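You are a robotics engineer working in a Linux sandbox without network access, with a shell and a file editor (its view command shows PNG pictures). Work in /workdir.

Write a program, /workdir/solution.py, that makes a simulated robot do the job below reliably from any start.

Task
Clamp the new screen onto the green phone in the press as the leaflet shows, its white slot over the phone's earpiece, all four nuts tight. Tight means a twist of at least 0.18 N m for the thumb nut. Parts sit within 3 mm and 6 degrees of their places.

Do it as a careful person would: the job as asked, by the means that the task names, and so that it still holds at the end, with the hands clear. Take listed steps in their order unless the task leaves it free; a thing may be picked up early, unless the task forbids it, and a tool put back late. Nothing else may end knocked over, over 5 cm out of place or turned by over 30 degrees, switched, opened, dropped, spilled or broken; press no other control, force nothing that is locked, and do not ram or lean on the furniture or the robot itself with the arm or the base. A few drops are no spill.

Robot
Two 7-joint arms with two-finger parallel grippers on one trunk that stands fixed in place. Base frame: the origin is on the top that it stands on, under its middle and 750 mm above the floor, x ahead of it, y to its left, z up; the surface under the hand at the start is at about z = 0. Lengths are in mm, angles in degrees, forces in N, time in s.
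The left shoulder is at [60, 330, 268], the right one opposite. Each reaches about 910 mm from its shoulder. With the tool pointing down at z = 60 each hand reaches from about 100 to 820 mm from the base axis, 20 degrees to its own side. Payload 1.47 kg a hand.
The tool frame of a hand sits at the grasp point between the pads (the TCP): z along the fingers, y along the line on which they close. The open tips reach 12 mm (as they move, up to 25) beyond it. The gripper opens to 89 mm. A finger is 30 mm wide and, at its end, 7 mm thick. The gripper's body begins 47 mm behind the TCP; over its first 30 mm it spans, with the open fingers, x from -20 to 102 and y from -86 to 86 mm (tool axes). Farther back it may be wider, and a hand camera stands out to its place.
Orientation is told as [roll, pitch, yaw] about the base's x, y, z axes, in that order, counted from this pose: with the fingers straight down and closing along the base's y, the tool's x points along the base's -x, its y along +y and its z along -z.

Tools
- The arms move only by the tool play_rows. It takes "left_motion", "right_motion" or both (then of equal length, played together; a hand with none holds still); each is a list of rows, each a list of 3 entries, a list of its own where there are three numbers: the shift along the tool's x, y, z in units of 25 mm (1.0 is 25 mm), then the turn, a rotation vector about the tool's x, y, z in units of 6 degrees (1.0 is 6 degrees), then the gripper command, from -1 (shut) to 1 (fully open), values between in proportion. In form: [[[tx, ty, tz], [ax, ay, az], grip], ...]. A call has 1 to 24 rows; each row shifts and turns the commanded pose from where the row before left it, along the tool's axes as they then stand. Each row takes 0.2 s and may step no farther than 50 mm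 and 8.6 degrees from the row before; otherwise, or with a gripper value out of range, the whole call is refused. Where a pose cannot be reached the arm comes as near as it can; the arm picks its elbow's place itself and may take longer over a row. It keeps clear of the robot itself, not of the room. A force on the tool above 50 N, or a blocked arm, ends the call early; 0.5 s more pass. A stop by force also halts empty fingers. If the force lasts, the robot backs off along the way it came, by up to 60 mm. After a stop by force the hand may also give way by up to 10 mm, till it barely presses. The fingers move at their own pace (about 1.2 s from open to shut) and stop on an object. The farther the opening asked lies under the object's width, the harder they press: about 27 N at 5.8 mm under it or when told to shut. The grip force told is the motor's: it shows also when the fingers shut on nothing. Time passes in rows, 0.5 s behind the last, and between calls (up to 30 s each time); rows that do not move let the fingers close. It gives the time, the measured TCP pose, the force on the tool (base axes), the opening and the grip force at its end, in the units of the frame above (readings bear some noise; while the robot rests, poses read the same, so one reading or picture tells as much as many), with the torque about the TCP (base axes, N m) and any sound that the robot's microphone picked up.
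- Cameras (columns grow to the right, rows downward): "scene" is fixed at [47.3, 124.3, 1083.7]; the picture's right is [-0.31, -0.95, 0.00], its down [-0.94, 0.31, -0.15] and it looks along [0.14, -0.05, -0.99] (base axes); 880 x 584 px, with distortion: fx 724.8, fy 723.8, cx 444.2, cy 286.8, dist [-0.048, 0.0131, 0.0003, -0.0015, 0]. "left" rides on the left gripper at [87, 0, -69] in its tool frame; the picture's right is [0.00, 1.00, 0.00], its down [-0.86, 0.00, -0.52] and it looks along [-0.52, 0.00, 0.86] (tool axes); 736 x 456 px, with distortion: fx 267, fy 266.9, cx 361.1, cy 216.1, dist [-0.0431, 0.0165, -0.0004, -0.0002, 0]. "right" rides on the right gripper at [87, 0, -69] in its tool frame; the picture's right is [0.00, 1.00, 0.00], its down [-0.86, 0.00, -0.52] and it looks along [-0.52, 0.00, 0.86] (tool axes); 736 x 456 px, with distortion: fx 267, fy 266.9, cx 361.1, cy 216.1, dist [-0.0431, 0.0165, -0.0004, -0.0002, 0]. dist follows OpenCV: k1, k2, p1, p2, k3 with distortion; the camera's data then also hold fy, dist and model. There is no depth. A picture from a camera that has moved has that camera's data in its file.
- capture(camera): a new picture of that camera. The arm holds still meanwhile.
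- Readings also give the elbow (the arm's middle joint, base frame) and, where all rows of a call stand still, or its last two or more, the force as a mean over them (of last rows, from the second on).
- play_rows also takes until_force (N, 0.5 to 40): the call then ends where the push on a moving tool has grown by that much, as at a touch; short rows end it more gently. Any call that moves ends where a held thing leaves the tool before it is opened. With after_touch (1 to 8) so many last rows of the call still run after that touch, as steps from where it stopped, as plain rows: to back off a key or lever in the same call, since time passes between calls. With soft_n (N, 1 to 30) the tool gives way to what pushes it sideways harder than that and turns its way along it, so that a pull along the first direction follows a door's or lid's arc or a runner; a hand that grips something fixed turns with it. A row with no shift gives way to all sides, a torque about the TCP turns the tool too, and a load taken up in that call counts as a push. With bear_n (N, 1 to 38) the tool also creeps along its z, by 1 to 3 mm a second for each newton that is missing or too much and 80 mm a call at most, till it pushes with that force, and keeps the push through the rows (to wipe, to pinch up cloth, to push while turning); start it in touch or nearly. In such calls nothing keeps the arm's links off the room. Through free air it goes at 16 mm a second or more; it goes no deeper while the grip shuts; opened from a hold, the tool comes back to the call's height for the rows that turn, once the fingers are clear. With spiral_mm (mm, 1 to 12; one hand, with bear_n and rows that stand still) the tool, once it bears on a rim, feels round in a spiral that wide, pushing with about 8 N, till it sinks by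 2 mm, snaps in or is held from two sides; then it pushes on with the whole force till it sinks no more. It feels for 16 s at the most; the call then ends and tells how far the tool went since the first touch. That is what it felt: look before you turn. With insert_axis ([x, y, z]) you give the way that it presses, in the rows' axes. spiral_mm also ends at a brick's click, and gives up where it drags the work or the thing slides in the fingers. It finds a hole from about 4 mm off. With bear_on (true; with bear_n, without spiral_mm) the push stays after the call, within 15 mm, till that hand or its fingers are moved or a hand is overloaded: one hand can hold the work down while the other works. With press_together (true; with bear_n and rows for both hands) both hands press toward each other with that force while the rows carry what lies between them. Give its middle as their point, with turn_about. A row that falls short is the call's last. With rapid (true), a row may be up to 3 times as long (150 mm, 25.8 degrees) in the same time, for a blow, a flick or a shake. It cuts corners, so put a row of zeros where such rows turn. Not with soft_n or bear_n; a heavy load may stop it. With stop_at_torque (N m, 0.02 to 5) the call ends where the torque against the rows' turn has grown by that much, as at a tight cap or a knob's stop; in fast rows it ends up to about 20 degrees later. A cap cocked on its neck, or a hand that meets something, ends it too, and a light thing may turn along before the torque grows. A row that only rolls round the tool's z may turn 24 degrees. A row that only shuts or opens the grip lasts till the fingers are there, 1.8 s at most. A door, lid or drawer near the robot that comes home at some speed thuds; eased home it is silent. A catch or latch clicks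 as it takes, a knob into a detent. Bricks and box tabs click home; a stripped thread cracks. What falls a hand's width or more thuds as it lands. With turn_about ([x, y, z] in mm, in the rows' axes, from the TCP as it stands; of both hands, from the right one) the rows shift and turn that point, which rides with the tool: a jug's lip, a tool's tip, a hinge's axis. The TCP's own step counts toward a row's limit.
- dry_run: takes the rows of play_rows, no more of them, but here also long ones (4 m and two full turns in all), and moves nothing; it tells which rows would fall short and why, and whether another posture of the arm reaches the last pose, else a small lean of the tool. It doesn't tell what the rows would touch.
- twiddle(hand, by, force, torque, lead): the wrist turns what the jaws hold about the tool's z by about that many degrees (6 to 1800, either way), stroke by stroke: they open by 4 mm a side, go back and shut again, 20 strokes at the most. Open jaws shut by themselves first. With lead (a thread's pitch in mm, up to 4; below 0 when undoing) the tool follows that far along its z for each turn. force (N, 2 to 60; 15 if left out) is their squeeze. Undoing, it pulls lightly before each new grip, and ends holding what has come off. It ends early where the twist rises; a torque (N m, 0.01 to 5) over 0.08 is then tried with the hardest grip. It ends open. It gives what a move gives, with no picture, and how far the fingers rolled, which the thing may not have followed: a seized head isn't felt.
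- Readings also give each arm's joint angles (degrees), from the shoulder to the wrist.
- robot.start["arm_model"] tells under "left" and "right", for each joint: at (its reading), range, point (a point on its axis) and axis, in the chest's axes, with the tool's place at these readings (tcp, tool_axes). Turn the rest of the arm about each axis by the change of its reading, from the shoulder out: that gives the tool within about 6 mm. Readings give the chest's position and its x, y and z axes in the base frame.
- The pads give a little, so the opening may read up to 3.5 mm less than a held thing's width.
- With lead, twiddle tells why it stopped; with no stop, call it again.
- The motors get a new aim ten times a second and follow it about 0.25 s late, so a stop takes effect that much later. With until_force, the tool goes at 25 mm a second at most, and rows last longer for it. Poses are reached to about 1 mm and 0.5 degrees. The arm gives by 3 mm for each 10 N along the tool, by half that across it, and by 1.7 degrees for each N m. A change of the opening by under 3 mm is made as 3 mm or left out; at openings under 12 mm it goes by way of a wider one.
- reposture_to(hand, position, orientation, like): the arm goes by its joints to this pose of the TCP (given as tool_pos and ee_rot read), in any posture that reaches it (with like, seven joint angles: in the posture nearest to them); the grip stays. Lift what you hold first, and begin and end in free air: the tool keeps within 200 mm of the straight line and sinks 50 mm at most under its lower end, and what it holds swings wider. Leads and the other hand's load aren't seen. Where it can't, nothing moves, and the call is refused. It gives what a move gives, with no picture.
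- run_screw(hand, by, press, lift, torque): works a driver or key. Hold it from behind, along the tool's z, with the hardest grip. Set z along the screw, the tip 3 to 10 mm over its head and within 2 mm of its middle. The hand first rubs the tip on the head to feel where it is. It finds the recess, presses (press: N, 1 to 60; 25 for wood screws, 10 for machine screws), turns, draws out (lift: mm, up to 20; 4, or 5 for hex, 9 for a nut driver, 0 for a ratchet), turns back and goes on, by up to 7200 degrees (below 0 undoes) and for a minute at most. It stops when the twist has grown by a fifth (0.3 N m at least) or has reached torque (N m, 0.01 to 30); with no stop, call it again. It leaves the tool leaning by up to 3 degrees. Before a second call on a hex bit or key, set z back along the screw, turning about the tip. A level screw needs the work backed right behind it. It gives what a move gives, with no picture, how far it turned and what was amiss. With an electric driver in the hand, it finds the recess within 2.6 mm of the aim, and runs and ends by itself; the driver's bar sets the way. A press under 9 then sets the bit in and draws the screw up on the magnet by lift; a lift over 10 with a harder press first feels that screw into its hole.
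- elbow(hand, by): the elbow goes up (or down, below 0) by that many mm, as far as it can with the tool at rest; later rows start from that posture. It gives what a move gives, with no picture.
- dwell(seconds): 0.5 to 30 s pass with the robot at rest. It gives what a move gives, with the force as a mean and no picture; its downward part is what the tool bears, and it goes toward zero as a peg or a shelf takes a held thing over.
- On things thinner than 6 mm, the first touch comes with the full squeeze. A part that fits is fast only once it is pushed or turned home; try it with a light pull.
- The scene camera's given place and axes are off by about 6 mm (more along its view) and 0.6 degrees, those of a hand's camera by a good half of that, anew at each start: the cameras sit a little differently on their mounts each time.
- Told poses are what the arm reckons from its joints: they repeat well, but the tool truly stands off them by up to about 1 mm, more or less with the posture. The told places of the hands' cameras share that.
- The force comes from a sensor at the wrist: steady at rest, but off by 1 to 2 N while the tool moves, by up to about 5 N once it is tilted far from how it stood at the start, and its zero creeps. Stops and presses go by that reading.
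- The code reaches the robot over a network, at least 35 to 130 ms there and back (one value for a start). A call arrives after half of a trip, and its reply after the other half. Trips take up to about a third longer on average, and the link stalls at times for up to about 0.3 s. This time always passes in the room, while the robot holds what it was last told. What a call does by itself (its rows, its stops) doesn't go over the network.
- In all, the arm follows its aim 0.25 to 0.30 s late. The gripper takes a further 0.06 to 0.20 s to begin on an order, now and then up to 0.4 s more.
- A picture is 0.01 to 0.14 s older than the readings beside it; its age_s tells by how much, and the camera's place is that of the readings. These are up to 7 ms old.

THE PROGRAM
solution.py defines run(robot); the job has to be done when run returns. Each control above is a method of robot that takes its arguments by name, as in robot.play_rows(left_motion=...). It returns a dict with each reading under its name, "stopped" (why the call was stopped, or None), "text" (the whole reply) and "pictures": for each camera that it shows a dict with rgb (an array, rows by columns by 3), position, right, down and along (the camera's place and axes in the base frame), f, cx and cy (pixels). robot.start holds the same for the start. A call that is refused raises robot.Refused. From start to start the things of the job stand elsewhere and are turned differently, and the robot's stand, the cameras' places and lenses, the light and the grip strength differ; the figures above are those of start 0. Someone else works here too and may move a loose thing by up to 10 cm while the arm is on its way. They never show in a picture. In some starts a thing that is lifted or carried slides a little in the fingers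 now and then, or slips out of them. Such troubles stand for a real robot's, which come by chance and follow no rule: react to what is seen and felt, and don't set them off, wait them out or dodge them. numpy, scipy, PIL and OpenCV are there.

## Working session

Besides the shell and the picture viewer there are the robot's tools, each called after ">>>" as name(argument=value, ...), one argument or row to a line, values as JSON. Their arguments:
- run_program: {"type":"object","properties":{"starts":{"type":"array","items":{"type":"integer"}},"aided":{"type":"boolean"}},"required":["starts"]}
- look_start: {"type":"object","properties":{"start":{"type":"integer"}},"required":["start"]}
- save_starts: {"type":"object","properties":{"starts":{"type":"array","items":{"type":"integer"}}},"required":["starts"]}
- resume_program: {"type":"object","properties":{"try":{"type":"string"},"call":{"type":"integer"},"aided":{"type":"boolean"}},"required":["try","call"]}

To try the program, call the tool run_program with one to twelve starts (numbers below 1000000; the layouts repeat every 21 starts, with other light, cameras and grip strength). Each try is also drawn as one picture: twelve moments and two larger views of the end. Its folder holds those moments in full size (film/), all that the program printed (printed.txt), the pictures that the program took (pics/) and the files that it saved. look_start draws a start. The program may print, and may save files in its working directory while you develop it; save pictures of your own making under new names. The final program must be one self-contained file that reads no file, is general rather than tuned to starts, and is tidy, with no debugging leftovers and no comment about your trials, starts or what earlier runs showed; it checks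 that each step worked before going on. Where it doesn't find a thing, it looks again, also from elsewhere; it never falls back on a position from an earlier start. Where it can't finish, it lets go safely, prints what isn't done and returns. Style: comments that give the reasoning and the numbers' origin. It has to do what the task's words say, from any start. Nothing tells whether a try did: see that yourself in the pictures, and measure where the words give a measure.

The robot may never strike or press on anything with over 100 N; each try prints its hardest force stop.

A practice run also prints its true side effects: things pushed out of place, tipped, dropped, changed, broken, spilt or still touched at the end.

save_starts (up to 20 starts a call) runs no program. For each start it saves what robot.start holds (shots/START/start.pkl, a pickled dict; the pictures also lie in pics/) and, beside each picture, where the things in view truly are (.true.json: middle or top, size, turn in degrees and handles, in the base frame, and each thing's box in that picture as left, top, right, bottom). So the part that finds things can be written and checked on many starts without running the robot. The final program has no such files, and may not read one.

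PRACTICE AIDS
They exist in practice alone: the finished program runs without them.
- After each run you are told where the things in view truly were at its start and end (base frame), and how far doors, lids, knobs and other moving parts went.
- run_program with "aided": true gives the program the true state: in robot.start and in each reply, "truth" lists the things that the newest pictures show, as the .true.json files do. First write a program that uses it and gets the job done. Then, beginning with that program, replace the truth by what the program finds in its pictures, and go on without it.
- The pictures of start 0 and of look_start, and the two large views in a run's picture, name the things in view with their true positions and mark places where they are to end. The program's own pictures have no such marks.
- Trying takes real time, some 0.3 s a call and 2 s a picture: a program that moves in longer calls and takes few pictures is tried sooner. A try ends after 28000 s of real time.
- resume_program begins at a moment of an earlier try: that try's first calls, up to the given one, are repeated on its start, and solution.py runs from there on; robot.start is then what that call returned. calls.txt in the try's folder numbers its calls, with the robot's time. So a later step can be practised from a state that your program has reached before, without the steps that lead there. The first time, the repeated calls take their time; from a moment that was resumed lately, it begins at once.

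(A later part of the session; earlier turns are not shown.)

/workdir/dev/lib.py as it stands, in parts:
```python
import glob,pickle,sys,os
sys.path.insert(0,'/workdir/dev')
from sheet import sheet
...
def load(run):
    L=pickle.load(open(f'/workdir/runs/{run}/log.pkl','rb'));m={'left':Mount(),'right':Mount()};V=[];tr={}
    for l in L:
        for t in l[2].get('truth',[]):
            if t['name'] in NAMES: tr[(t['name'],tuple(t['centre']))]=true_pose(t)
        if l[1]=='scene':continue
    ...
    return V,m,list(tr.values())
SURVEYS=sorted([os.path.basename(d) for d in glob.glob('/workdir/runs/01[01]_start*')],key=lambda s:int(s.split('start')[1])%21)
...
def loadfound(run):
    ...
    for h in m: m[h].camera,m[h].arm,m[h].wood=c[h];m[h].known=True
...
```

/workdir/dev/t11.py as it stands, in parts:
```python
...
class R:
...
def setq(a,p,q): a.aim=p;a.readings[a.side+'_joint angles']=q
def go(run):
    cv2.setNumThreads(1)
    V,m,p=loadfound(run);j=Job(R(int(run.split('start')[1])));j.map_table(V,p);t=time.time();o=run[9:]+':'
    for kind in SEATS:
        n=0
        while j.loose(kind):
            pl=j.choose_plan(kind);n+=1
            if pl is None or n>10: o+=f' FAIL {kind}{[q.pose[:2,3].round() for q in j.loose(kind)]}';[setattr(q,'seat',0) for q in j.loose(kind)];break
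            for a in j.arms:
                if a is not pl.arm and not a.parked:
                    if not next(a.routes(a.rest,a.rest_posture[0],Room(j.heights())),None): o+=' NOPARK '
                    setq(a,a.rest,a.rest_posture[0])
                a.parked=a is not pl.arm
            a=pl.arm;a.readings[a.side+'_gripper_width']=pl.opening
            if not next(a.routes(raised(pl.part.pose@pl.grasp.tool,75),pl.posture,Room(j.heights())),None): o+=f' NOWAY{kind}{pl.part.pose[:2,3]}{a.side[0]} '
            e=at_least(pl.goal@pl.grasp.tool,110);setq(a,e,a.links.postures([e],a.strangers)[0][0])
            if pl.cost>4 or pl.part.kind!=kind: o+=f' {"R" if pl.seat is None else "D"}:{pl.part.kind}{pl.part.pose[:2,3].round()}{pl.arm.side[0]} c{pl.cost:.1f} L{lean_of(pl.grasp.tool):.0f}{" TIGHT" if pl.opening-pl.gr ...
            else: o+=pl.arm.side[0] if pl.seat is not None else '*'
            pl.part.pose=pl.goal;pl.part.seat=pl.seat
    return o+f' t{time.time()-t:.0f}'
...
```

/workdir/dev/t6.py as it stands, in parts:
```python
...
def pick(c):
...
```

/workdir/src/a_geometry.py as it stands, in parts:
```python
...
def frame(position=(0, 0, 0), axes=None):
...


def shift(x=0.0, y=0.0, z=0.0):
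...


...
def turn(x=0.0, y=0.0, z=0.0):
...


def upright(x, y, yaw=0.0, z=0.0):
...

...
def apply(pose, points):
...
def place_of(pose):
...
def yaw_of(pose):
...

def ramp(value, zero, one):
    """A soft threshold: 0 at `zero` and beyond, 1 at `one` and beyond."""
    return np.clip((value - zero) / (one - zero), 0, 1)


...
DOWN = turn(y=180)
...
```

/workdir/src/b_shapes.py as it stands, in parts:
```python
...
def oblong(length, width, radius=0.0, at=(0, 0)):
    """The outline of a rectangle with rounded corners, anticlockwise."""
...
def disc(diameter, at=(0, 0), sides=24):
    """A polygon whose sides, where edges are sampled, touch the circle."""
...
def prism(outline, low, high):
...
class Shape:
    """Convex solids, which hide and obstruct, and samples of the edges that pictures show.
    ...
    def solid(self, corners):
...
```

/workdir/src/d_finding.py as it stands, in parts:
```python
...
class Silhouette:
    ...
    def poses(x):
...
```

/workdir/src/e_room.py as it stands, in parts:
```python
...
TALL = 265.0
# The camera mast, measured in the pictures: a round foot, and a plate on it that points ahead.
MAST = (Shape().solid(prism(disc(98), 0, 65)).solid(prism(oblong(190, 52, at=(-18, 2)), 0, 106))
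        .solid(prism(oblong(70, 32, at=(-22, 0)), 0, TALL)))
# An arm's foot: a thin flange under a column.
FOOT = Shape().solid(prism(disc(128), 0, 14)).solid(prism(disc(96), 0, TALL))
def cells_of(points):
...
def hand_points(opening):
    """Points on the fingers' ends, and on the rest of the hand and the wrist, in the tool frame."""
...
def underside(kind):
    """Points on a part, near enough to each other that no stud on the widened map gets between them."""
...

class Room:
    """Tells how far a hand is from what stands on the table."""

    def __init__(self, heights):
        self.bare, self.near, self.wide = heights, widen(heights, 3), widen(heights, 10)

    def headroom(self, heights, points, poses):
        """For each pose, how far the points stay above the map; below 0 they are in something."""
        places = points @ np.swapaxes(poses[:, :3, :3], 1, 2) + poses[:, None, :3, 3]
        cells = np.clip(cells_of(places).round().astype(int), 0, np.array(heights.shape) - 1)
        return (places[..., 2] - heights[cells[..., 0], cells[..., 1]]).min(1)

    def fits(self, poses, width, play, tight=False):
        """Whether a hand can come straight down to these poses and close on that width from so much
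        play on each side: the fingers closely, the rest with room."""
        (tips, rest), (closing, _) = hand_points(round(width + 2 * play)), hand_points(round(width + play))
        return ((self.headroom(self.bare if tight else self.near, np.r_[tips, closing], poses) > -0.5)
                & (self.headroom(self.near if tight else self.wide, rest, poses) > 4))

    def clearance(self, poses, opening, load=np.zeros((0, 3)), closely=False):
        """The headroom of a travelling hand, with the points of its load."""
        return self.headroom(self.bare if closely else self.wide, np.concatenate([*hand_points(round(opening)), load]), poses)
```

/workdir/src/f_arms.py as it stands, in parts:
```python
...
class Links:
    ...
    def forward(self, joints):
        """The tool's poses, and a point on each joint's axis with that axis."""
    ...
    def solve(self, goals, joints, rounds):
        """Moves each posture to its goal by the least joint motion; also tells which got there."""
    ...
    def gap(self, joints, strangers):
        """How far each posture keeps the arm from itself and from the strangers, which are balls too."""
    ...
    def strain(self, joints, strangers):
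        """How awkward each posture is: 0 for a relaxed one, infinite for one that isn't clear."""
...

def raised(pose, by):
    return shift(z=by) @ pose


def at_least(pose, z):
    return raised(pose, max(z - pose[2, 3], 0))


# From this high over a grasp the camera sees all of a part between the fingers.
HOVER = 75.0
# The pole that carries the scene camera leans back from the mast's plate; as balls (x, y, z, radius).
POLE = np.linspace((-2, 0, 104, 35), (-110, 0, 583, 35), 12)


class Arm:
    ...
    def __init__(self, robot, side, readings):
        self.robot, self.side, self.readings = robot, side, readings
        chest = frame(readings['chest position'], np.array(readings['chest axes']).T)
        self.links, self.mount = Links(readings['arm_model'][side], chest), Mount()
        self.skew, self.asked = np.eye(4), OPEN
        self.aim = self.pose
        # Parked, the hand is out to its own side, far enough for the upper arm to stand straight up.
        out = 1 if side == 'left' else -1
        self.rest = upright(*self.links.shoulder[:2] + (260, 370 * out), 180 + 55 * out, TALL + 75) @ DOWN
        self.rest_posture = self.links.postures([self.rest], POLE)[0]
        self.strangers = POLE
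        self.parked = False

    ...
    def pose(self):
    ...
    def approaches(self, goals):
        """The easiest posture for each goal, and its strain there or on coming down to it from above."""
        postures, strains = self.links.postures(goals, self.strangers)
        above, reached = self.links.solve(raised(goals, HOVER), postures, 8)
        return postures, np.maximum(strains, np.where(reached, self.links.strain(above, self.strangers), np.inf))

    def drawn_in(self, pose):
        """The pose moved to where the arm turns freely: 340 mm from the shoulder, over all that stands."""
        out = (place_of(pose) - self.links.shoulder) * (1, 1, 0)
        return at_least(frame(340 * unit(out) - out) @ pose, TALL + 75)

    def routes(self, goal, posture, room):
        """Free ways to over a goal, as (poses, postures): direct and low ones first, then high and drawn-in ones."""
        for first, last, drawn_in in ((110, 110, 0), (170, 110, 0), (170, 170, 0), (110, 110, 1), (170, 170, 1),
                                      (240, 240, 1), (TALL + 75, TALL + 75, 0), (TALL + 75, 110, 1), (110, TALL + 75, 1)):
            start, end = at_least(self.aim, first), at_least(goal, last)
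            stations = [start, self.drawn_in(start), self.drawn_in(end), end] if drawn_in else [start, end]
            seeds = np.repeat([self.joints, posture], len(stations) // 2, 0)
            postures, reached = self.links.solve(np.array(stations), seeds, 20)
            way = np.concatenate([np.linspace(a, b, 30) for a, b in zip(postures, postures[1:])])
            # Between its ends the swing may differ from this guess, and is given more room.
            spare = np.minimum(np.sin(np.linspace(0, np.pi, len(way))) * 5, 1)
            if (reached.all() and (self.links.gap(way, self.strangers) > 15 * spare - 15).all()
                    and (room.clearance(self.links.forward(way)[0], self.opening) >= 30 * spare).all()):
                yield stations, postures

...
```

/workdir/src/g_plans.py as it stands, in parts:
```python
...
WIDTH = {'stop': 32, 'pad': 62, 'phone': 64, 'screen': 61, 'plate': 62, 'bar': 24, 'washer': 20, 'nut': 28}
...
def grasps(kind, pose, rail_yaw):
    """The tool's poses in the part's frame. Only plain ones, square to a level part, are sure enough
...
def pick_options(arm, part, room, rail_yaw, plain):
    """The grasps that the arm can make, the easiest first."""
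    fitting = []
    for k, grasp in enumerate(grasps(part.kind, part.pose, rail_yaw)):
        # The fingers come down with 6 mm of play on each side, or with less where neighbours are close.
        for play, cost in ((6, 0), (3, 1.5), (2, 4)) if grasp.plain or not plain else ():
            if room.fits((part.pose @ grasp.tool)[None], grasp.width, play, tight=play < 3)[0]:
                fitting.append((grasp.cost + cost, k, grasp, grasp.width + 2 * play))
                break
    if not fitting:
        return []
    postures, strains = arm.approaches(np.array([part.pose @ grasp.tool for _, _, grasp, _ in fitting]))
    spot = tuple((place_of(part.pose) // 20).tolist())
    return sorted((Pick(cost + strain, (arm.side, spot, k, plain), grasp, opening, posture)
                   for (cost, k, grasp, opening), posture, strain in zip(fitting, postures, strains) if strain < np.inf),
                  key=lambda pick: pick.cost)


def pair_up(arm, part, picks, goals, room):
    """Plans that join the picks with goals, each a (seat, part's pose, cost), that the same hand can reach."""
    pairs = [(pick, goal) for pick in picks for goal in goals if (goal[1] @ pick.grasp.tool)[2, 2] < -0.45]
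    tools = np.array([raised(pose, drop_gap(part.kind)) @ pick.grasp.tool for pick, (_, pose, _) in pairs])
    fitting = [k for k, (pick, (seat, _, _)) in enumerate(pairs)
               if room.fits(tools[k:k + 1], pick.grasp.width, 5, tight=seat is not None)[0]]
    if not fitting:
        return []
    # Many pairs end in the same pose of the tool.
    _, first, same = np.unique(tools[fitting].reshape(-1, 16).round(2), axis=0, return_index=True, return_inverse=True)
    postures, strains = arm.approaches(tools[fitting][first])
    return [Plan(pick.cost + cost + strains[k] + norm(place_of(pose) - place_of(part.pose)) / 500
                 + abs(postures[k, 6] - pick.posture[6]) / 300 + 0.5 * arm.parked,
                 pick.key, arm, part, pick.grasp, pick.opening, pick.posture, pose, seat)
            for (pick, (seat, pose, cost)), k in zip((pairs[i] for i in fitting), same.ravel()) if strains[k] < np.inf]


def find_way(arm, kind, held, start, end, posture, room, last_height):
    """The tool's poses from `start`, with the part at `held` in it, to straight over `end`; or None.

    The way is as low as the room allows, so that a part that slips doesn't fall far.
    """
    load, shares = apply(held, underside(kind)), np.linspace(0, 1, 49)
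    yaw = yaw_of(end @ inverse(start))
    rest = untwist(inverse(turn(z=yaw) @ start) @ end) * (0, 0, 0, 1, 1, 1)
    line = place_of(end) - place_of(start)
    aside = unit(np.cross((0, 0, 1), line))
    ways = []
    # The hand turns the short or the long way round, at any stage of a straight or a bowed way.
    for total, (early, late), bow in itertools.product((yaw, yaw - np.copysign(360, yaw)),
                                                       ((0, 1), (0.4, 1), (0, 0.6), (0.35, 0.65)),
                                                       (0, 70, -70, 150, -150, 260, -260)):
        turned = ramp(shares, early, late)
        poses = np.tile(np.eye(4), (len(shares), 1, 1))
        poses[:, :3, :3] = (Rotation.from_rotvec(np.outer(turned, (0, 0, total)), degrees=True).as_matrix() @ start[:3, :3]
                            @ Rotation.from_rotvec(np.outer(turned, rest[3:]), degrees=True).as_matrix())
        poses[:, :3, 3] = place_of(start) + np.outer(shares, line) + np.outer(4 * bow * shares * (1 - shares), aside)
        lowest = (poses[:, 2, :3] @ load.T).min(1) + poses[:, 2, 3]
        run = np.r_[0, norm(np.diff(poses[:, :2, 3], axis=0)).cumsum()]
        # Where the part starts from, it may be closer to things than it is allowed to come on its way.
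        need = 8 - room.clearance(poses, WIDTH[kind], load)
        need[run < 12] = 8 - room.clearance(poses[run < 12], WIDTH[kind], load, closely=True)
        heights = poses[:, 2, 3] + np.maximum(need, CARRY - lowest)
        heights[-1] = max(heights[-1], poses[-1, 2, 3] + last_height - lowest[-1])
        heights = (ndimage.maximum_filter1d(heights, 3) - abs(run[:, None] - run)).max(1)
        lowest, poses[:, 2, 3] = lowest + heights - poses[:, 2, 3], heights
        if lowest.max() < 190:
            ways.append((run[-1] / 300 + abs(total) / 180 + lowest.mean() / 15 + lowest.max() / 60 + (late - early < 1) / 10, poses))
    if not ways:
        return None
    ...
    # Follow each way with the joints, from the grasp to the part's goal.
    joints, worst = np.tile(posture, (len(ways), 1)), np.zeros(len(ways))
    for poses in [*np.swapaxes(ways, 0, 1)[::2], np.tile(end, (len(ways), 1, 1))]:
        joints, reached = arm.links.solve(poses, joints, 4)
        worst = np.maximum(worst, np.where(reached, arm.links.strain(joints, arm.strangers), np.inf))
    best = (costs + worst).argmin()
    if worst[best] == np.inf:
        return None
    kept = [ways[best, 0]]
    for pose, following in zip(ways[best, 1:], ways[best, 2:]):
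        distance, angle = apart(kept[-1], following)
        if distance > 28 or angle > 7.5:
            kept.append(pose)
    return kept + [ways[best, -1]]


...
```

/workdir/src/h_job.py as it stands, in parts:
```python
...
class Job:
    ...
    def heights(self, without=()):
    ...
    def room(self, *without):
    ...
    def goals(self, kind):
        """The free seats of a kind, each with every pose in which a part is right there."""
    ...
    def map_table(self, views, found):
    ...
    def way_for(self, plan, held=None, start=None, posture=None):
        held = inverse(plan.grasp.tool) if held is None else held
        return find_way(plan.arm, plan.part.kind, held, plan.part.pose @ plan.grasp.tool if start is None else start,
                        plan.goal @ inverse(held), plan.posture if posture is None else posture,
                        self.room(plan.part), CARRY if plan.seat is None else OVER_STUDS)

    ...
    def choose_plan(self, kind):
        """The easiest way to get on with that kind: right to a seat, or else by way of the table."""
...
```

View /tmp/v.png

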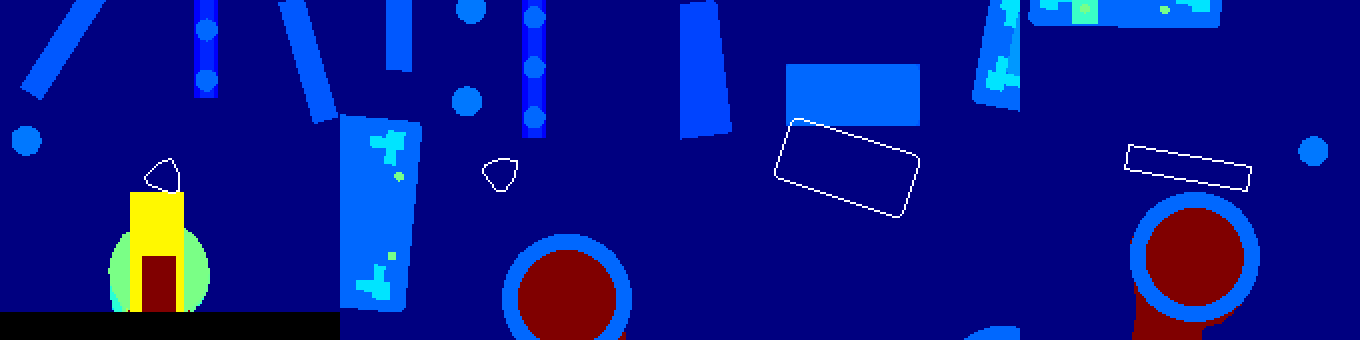

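```bash
cd /workdir; python3 - <<'E'
import re
p='src/e_room.py';s=open(p).read()
s=s.replace('''# The camera mast, measured in the pictures: a round foot, and a plate on it that points ahead.
MAST = (Shape().solid(prism(disc(98), 0, 65)).solid(prism(oblong(190, 52, at=(-18, 2)), 0, 106))
        .solid(prism(oblong(70, 32, at=(-22, 0)), 0, TALL)))
''','''# The camera mast, measured in the pictures: a round foot and a pole. Between them a plate points
# ahead and overhangs the table; a map can't hold that, so it is kept as a box, grown by 5 mm.
MAST = (Shape().solid(prism(disc(98), 0, 90)).solid(prism(oblong(70, 32, at=(-22, 0)), 0, TALL))
        .solid(prism(oblong(190, 52, at=(-18, 2)), 0, 0.1)))
OVERHANG = np.array([(-118, -29, 85), (82, 33, 110)])
''')
a=s.index('    def headroom(');s=s[:a]+'''    def headroom(self, heights, points, poses, duck=False):
        """For each pose, how far the points stay above the map; below 0 they are in something.

        Only a hand that ducks may be under the overhang: any other has to be free to go straight up.
        """
        places = points @ np.swapaxes(poses[:, :3, :3], 1, 2) + poses[:, None, :3, 3]
        cells = np.clip(cells_of(places).round().astype(int), 0, np.array(heights.shape) - 1)
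        covered = ((places > OVERHANG[0]) & (places < OVERHANG[1]))[..., :3 if duck else 2].all(-1)
        return (places[..., 2] - np.maximum(heights[cells[..., 0], cells[..., 1]], covered * OVERHANG[1, 2])).min(1)

    def fits(self, poses, width, play, tight=False):
        """Whether a hand can come along its fingers to these poses and close on that width from so much
        play on each side: the fingers closely, the rest with room."""
        (tips, rest), (closing, _) = hand_points(round(width + 2 * play)), hand_points(round(width + play))
        free = np.ones(len(poses), bool)
        for back in np.linspace(0, HOVER, 6):
            way, duck = backed(poses[free], back), back < HOVER
            free[free] = ((self.headroom(self.bare if tight else self.near, np.r_[tips, closing], way, duck) > -0.5)
                          & (self.headroom(self.near if tight else self.wide, rest, way, duck) > 4))
        return free

    def clearance(self, poses, opening, load=np.zeros((0, 3)), closely=False):
        """The headroom of a travelling hand, with the points of its load."""
        return self.headroom(self.bare if closely else self.wide, np.concatenate([*hand_points(round(opening)), load]), poses)
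'''
s=s.replace('''class Room:''','''# From this far behind a grasp the camera sees all of a part between the fingers.
HOVER = 75.0


class Room:''')
open(p,'w').write(s)
p='src/f_arms.py';s=open(p).read()
a=s.index('def raised(');b=s.index('# The pole that carries')
s=s[:a]+s[b:]
s=s.replace('''"""The easiest posture for each goal, and its strain there or on coming down to it from above."""''','''"""The easiest posture for each goal, and its strain there or on the way in."""''')
s=s.replace('above, reached = self.links.solve(raised(goals, HOVER), postures, 8)','behind, reached = self.links.solve(backed(goals, HOVER), postures, 8)').replace('self.links.strain(above, self.strangers)','self.links.strain(behind, self.strangers)')
open(p,'w').write(s)
p='src/a_geometry.py';s=open(p).read()
s=s.replace('''def ramp(''','''def raised(pose, by):
    return shift(z=by) @ pose


def at_least(pose, z):
    return raised(pose, max(z - pose[2, 3], 0))


def backed(tool, by):
    """A tool's pose drawn back along its fingers."""
    return tool @ shift(z=-by)


def ramp(''')
open(p,'w').write(s)
p='src/g_plans.py';s=open(p).read()
a=s.index('    fitting = []\n    for k, grasp');b=s.index('    if not fitting:\n        return []\n    postures')
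s=s[:a]+'''    open_grasps = {k: grasp for k, grasp in enumerate(grasps(part.kind, part.pose, rail_yaw)) if grasp.plain or not plain}
    fitting = []
    # The fingers come in with 6 mm of play on each side, or with less where neighbours are close.
    for (play, cost), width in itertools.product(((6, 0), (3, 1.5), (2, 4)), {grasp.width for grasp in open_grasps.values()}):
        keys = [k for k, grasp in open_grasps.items() if grasp.width == width]
        tools = np.reshape([part.pose @ open_grasps[k].tool for k in keys], (-1, 4, 4))
        for k in itertools.compress(keys, room.fits(tools, width, play, tight=play < 3)):
            grasp = open_grasps.pop(k)
            fitting.append((grasp.cost + cost, k, grasp, width + 2 * play))
'''+s[b:]
s=s.replace('''    fitting = [k for k, (pick, (seat, _, _)) in enumerate(pairs)
               if room.fits(tools[k:k + 1], pick.grasp.width, 5, tight=seat is not None)[0]]
    if not fitting:
''','''    widths, free = np.array([pick.grasp.width for pick, _ in pairs]), np.zeros(len(pairs), bool)
    for width in set(widths):
        free[widths == width] = room.fits(tools[widths == width], width, 5, tight=goals[0][0] is not None)
    fitting = np.flatnonzero(free)
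    if not len(fitting):
''')
s=s.replace('def find_way(arm, kind, held, start, end, posture, room, last_height):','def find_way(arm, kind, width, held, start, end, posture, room, last_height):')
s=s.replace('''    load, shares = apply(held, underside(kind)), np.linspace(0, 1, 49)
''','''    load, shares = apply(held, underside(kind)), np.linspace(0, 1, 49)
    # A hand that has ducked under the overhang first backs out.
    backing = np.array([backed(start, by) for by in np.linspace(0, HOVER, 6)])
    backing = backing[:1 + np.argmax(room.clearance(backing, width, load, closely=True) > -20)]
    start = backing[-1]
''')
s=s.replace('room.clearance(poses, WIDTH[kind], load)','room.clearance(poses, width, load)').replace('room.clearance(poses[run < 12], WIDTH[kind], load, closely=True)','room.clearance(poses[run < 12], width, load, closely=True)')
s=s.replace('kept = [ways[best, 0]]','kept = [*backing[1:], ways[best, 0]]')
open(p,'w').write(s)
p='src/h_job.py';s=open(p).read()
s=s.replace('find_way(plan.arm, plan.part.kind, held, plan.part.pose @ plan.grasp.tool if start is None else start,\n                        plan.goal','find_way(plan.arm, plan.part.kind, plan.grasp.width, held, plan.part.pose @ plan.grasp.tool if start is None else start,\n                        plan.goal')
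open(p,'w').write(s)
E
sed -i 's/raised(pl.part.pose@pl.grasp.tool,75)/backed(pl.part.pose@pl.grasp.tool,75)/; s/e=at_least(pl.goal@pl.grasp.tool,110)/e=at_least(backed(pl.goal@pl.grasp.tool,40),110)/' dev/t11.py
cd dev; export OMP_NUM_THREADS=1;  time python3 t11.py 12 14 17 7
```

```text
33:lll NOWAYstop[191 -270]l * D:stop[184 -10]r c6.2 L0 q-1 lrlllllllllllr t44
14:rrl*ll R:phone[283 486]r c7.8 L30 q-1 rllrlllllllll t14
17:r*r*r R:stop[42 227]l c5.4 L30 q57 ll*llllrrrrrrrrr t17
7:lr*l*llllll R:bar[149 338]l c9.7 L30 q48 llllllll*l t16
real	0m53.311s
user	1m36.654s
sys	0m1.206s
```

```bash
cd /workdir/dev; export OMP_NUM_THREADS=1; cat > /tmp/a.py <<'E'
import sys;sys.path.insert(0,'/workdir/dev')
from t11 import *
run=SURVEYS[12];V,m,p=loadfound(run);j=Job(R(33));j.map_table(V,p)
print([(q.kind,q.pose[:2,3].round().tolist()) for q in j.parts], yaw_of(j.press.pose))
for n in range(4):
    pl=j.choose_plan('stop');a=pl.arm
    print(a.side,pl.part.pose[:3,3],pl.seat,pl.cost,pl.posture,pl.goal[:3,3])
    if n==3:
        goal=backed(pl.part.pose@pl.grasp.tool,75);room=j.room();print('from',a.aim[:3,3],a.joints)
        for first, last, drawn_in in ((110, 110, 0), (170, 110, 0), (170, 170, 0), (110, 110, 1), (170, 170, 1),(240, 240, 1), (TALL + 75, TALL + 75, 0), (TALL + 75, 110, 1), (110, TALL + 75, 1)):
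            start, end = at_least(a.aim, first), at_least(goal, last)
            stations = [start, a.drawn_in(start), a.drawn_in(end), end] if drawn_in else [start, end]
            seeds = np.repeat([a.joints, pl.posture], len(stations) // 2, 0)
            postures, reached = a.links.solve(np.array(stations), seeds, 20)
            way = np.concatenate([np.linspace(x, y, 30) for x, y in zip(postures, postures[1:])])
            spare = np.minimum(np.sin(np.linspace(0, np.pi, len(way))) * 5, 1)
            g=a.links.gap(way, a.strangers)-(15 * spare - 15);c=room.clearance(a.links.forward(way)[0], 44)-30*spare
            print(first,last,drawn_in,reached,g.min().round(),g.argmin(),c.min().round(),c.argmin())
    e=at_least(backed(pl.goal@pl.grasp.tool,40),110);setq(a,e,a.links.postures([e],a.strangers)[0][0])
    pl.part.pose=pl.goal;pl.part.seat=pl.seat
E
python3 /tmp/a.py
```

```text
[('press', [147.0, -111.0]), ('screen', [354.0, 180.0]), ('plate', [452.0, 125.0]), ('bar', [351.0, -163.0]), ('stop', [252.0, -347.0]), ('washer', [292.0, -297.0]), ('bar', [424.0, -96.0]), ('washer', [242.0, -297.0]), ('stop', [151.0, 15.0]), ('washer', [392.0, -297.0]), ('washer', [341.0, -297.0]), ('pad', [464.0, -211.0]), ('nut', [257.0, -230.0]), ('nut', [388.0, -411.0]), ('stop', [191.0, -271.0]), ('stop', [206.0, -5.0]), ('phone', [197.0, 213.0]), ('nut', [350.0, -234.0]), ('nut', [291.0, -65.0])] 174.52016662446331
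left [150.92  15.03   0.  ] 1 0.4902305031801514 [ 75.7   -2.16  -1.24 159.71  -0.12  22.45  88.83] [ 218.75 -158.5    14.  ]
left [206.04  -5.32   0.  ] 2 0.5221735612715834 [ 67.93   3.69  -0.96 152.27   0.16  24.05 -47.12] [226.48 -77.87  14.  ]
left [ 252.34 -346.87    0.  ] 0 1.9593388392607598 [76.57 64.78 -3.9  49.48  3.86 65.84 48.5 ] [  68.44 -144.08   14.  ]
left [ 191.23 -270.77    0.  ] None 1.8625636159789671 [69.89 45.09  3.94 84.78 13.04 57.03 58.42] [184. -10.   0.]
from [  72.68 -136.45  110.  ] [ 88.46   8.86  -0.01 127.14   0.    44.   -97.02]
110 110 0 [ True  True] -26.0 11 -133.0 12
170 110 0 [ True  True] -13.0 11 -97.0 15
170 170 0 [ True  True] -23.0 11 -70.0 12
110 110 1 [ True  True  True  True] -4.0 29 2.0 16
170 170 1 [ True  True  True  True] -4.0 29 15.0 14
240 240 1 [ True  True  True  True] -4.0 29 47.0 13
340.0 340.0 0 [ True  True] -31.0 11 114.0 12
340.0 110 1 [ True  True  True  True] -4.0 29 68.0 89
110 340.0 1 [ True  True  True  True] -4.0 29 2.0 16
```

```bash
cd /workdir; python3 - <<'E'
p='src/f_arms.py';s=open(p).read()
a=s.index('    def drawn_in(');b=s.index('    def routes(')
s=s[:a]+'''    def drawn_in(self, pose):
        """The pose moved to where the arm turns freely: 340 mm from the shoulder, ahead of the mast,
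        and over all that stands."""
        away = (place_of(pose) - self.links.shoulder) * (1, 1, 0)
        bearing = self.outward * max(self.outward * np.degrees(np.arctan2(away[1], away[0])), -50)
        return at_least(frame(apply(turn(z=bearing), (340, 0, 0)) - away) @ pose, TALL + 75)

'''+s[b:]
s=s.replace('''        out = 1 if side == 'left' else -1
        self.rest = upright(*self.links.shoulder[:2] + (260, 370 * out), 180 + 55 * out, TALL + 75) @ DOWN
''','''        self.outward = 1 if side == 'left' else -1
        self.rest = upright(*self.links.shoulder[:2] + (260, 370 * self.outward), 180 + 55 * self.outward, TALL + 75) @ DOWN
''')
open(p,'w').write(s)
E
cd dev; export OMP_NUM_THREADS=1;  time python3 t11.py
```

```text
21:rlr*rr*lllllllllllll t13
22:rl*l*llllll R:bar[68 204]r c4.9 L30 q7 lllllll*l*l t14
2:rr*l R:stop[154 287]r c4.7 L30 q6 lllllllllrlllrl t13
3:rl*l*lllll*l*lllrlllr*l t14
4:r R:stop[222 362]l c4.1 L15 q67 l*l*l R:pad[375 156]r c5.8 L15 q1 lllll*lllllllll t14
5:lll R:stop[174 437]l c4.2 L30 q1 ll D:phone[103 526]l c6.8 L0 q-61 lll*lllllll*l*l t14
6:rl*l*ll R:phone[275 272]r c5.0 L0 TIGHT q1 rrlllllllllrr t13
7:lr*l*llllll R:bar[149 338]l c9.7 L30 q48 llllllll*l t15
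8:rrl R:stop[169 346]l c4.1 L30 q24 lllll R:bar[123 433]l c4.1 L30 q-23 l R:bar[84 212]r c4.6 L30 q7 lllrrrrrl t13
9:rrl R:stop[168 293]r c4.7 L15 q5 rr*lllllllrrrrr*l t12
10:l R:stop[179 268]l c4.2 L30 q-53 l R:stop[160 307]r c5.4 L45 q14 l*lllllllllrlllr*l t14
11:rrlll*rrlllllllllrr t12
33:lll* D:stop[184 -10]r c6.2 L0 q-1 lrlllllllllllr t39
13:rrl* D:stop[284 500]l c5.2 L0 q-2 rllll*rrrrllrr*l t41
14:rrl*ll R:phone[283 486]r c7.8 L30 q-1 rllrlllllllll t13
15:rlr*l R:pad[469 69]l c4.2 L0 TIGHT q0 lllllrrrlllllr t12
16:rrl*ll*lllllllllllrl t14
17:r*r*r R:stop[42 227]l c5.4 L30 q57 ll*llllrrrrrrrrr t16
18:r*r*l R:stop[201 329]r c8.8 L30 TIGHT q4 llllll*lllrlrll*l t15
19:lrl*lllllllllrrr*r*r*l t12
20:rr*r R:stop[147 342]r c4.4 L30 q6 rr R:phone[159 458]l c4.6 L30 q-44 llllllllllll*l t13
real	3m11.372s
user	6m1.758s
sys	0m6.644s
```

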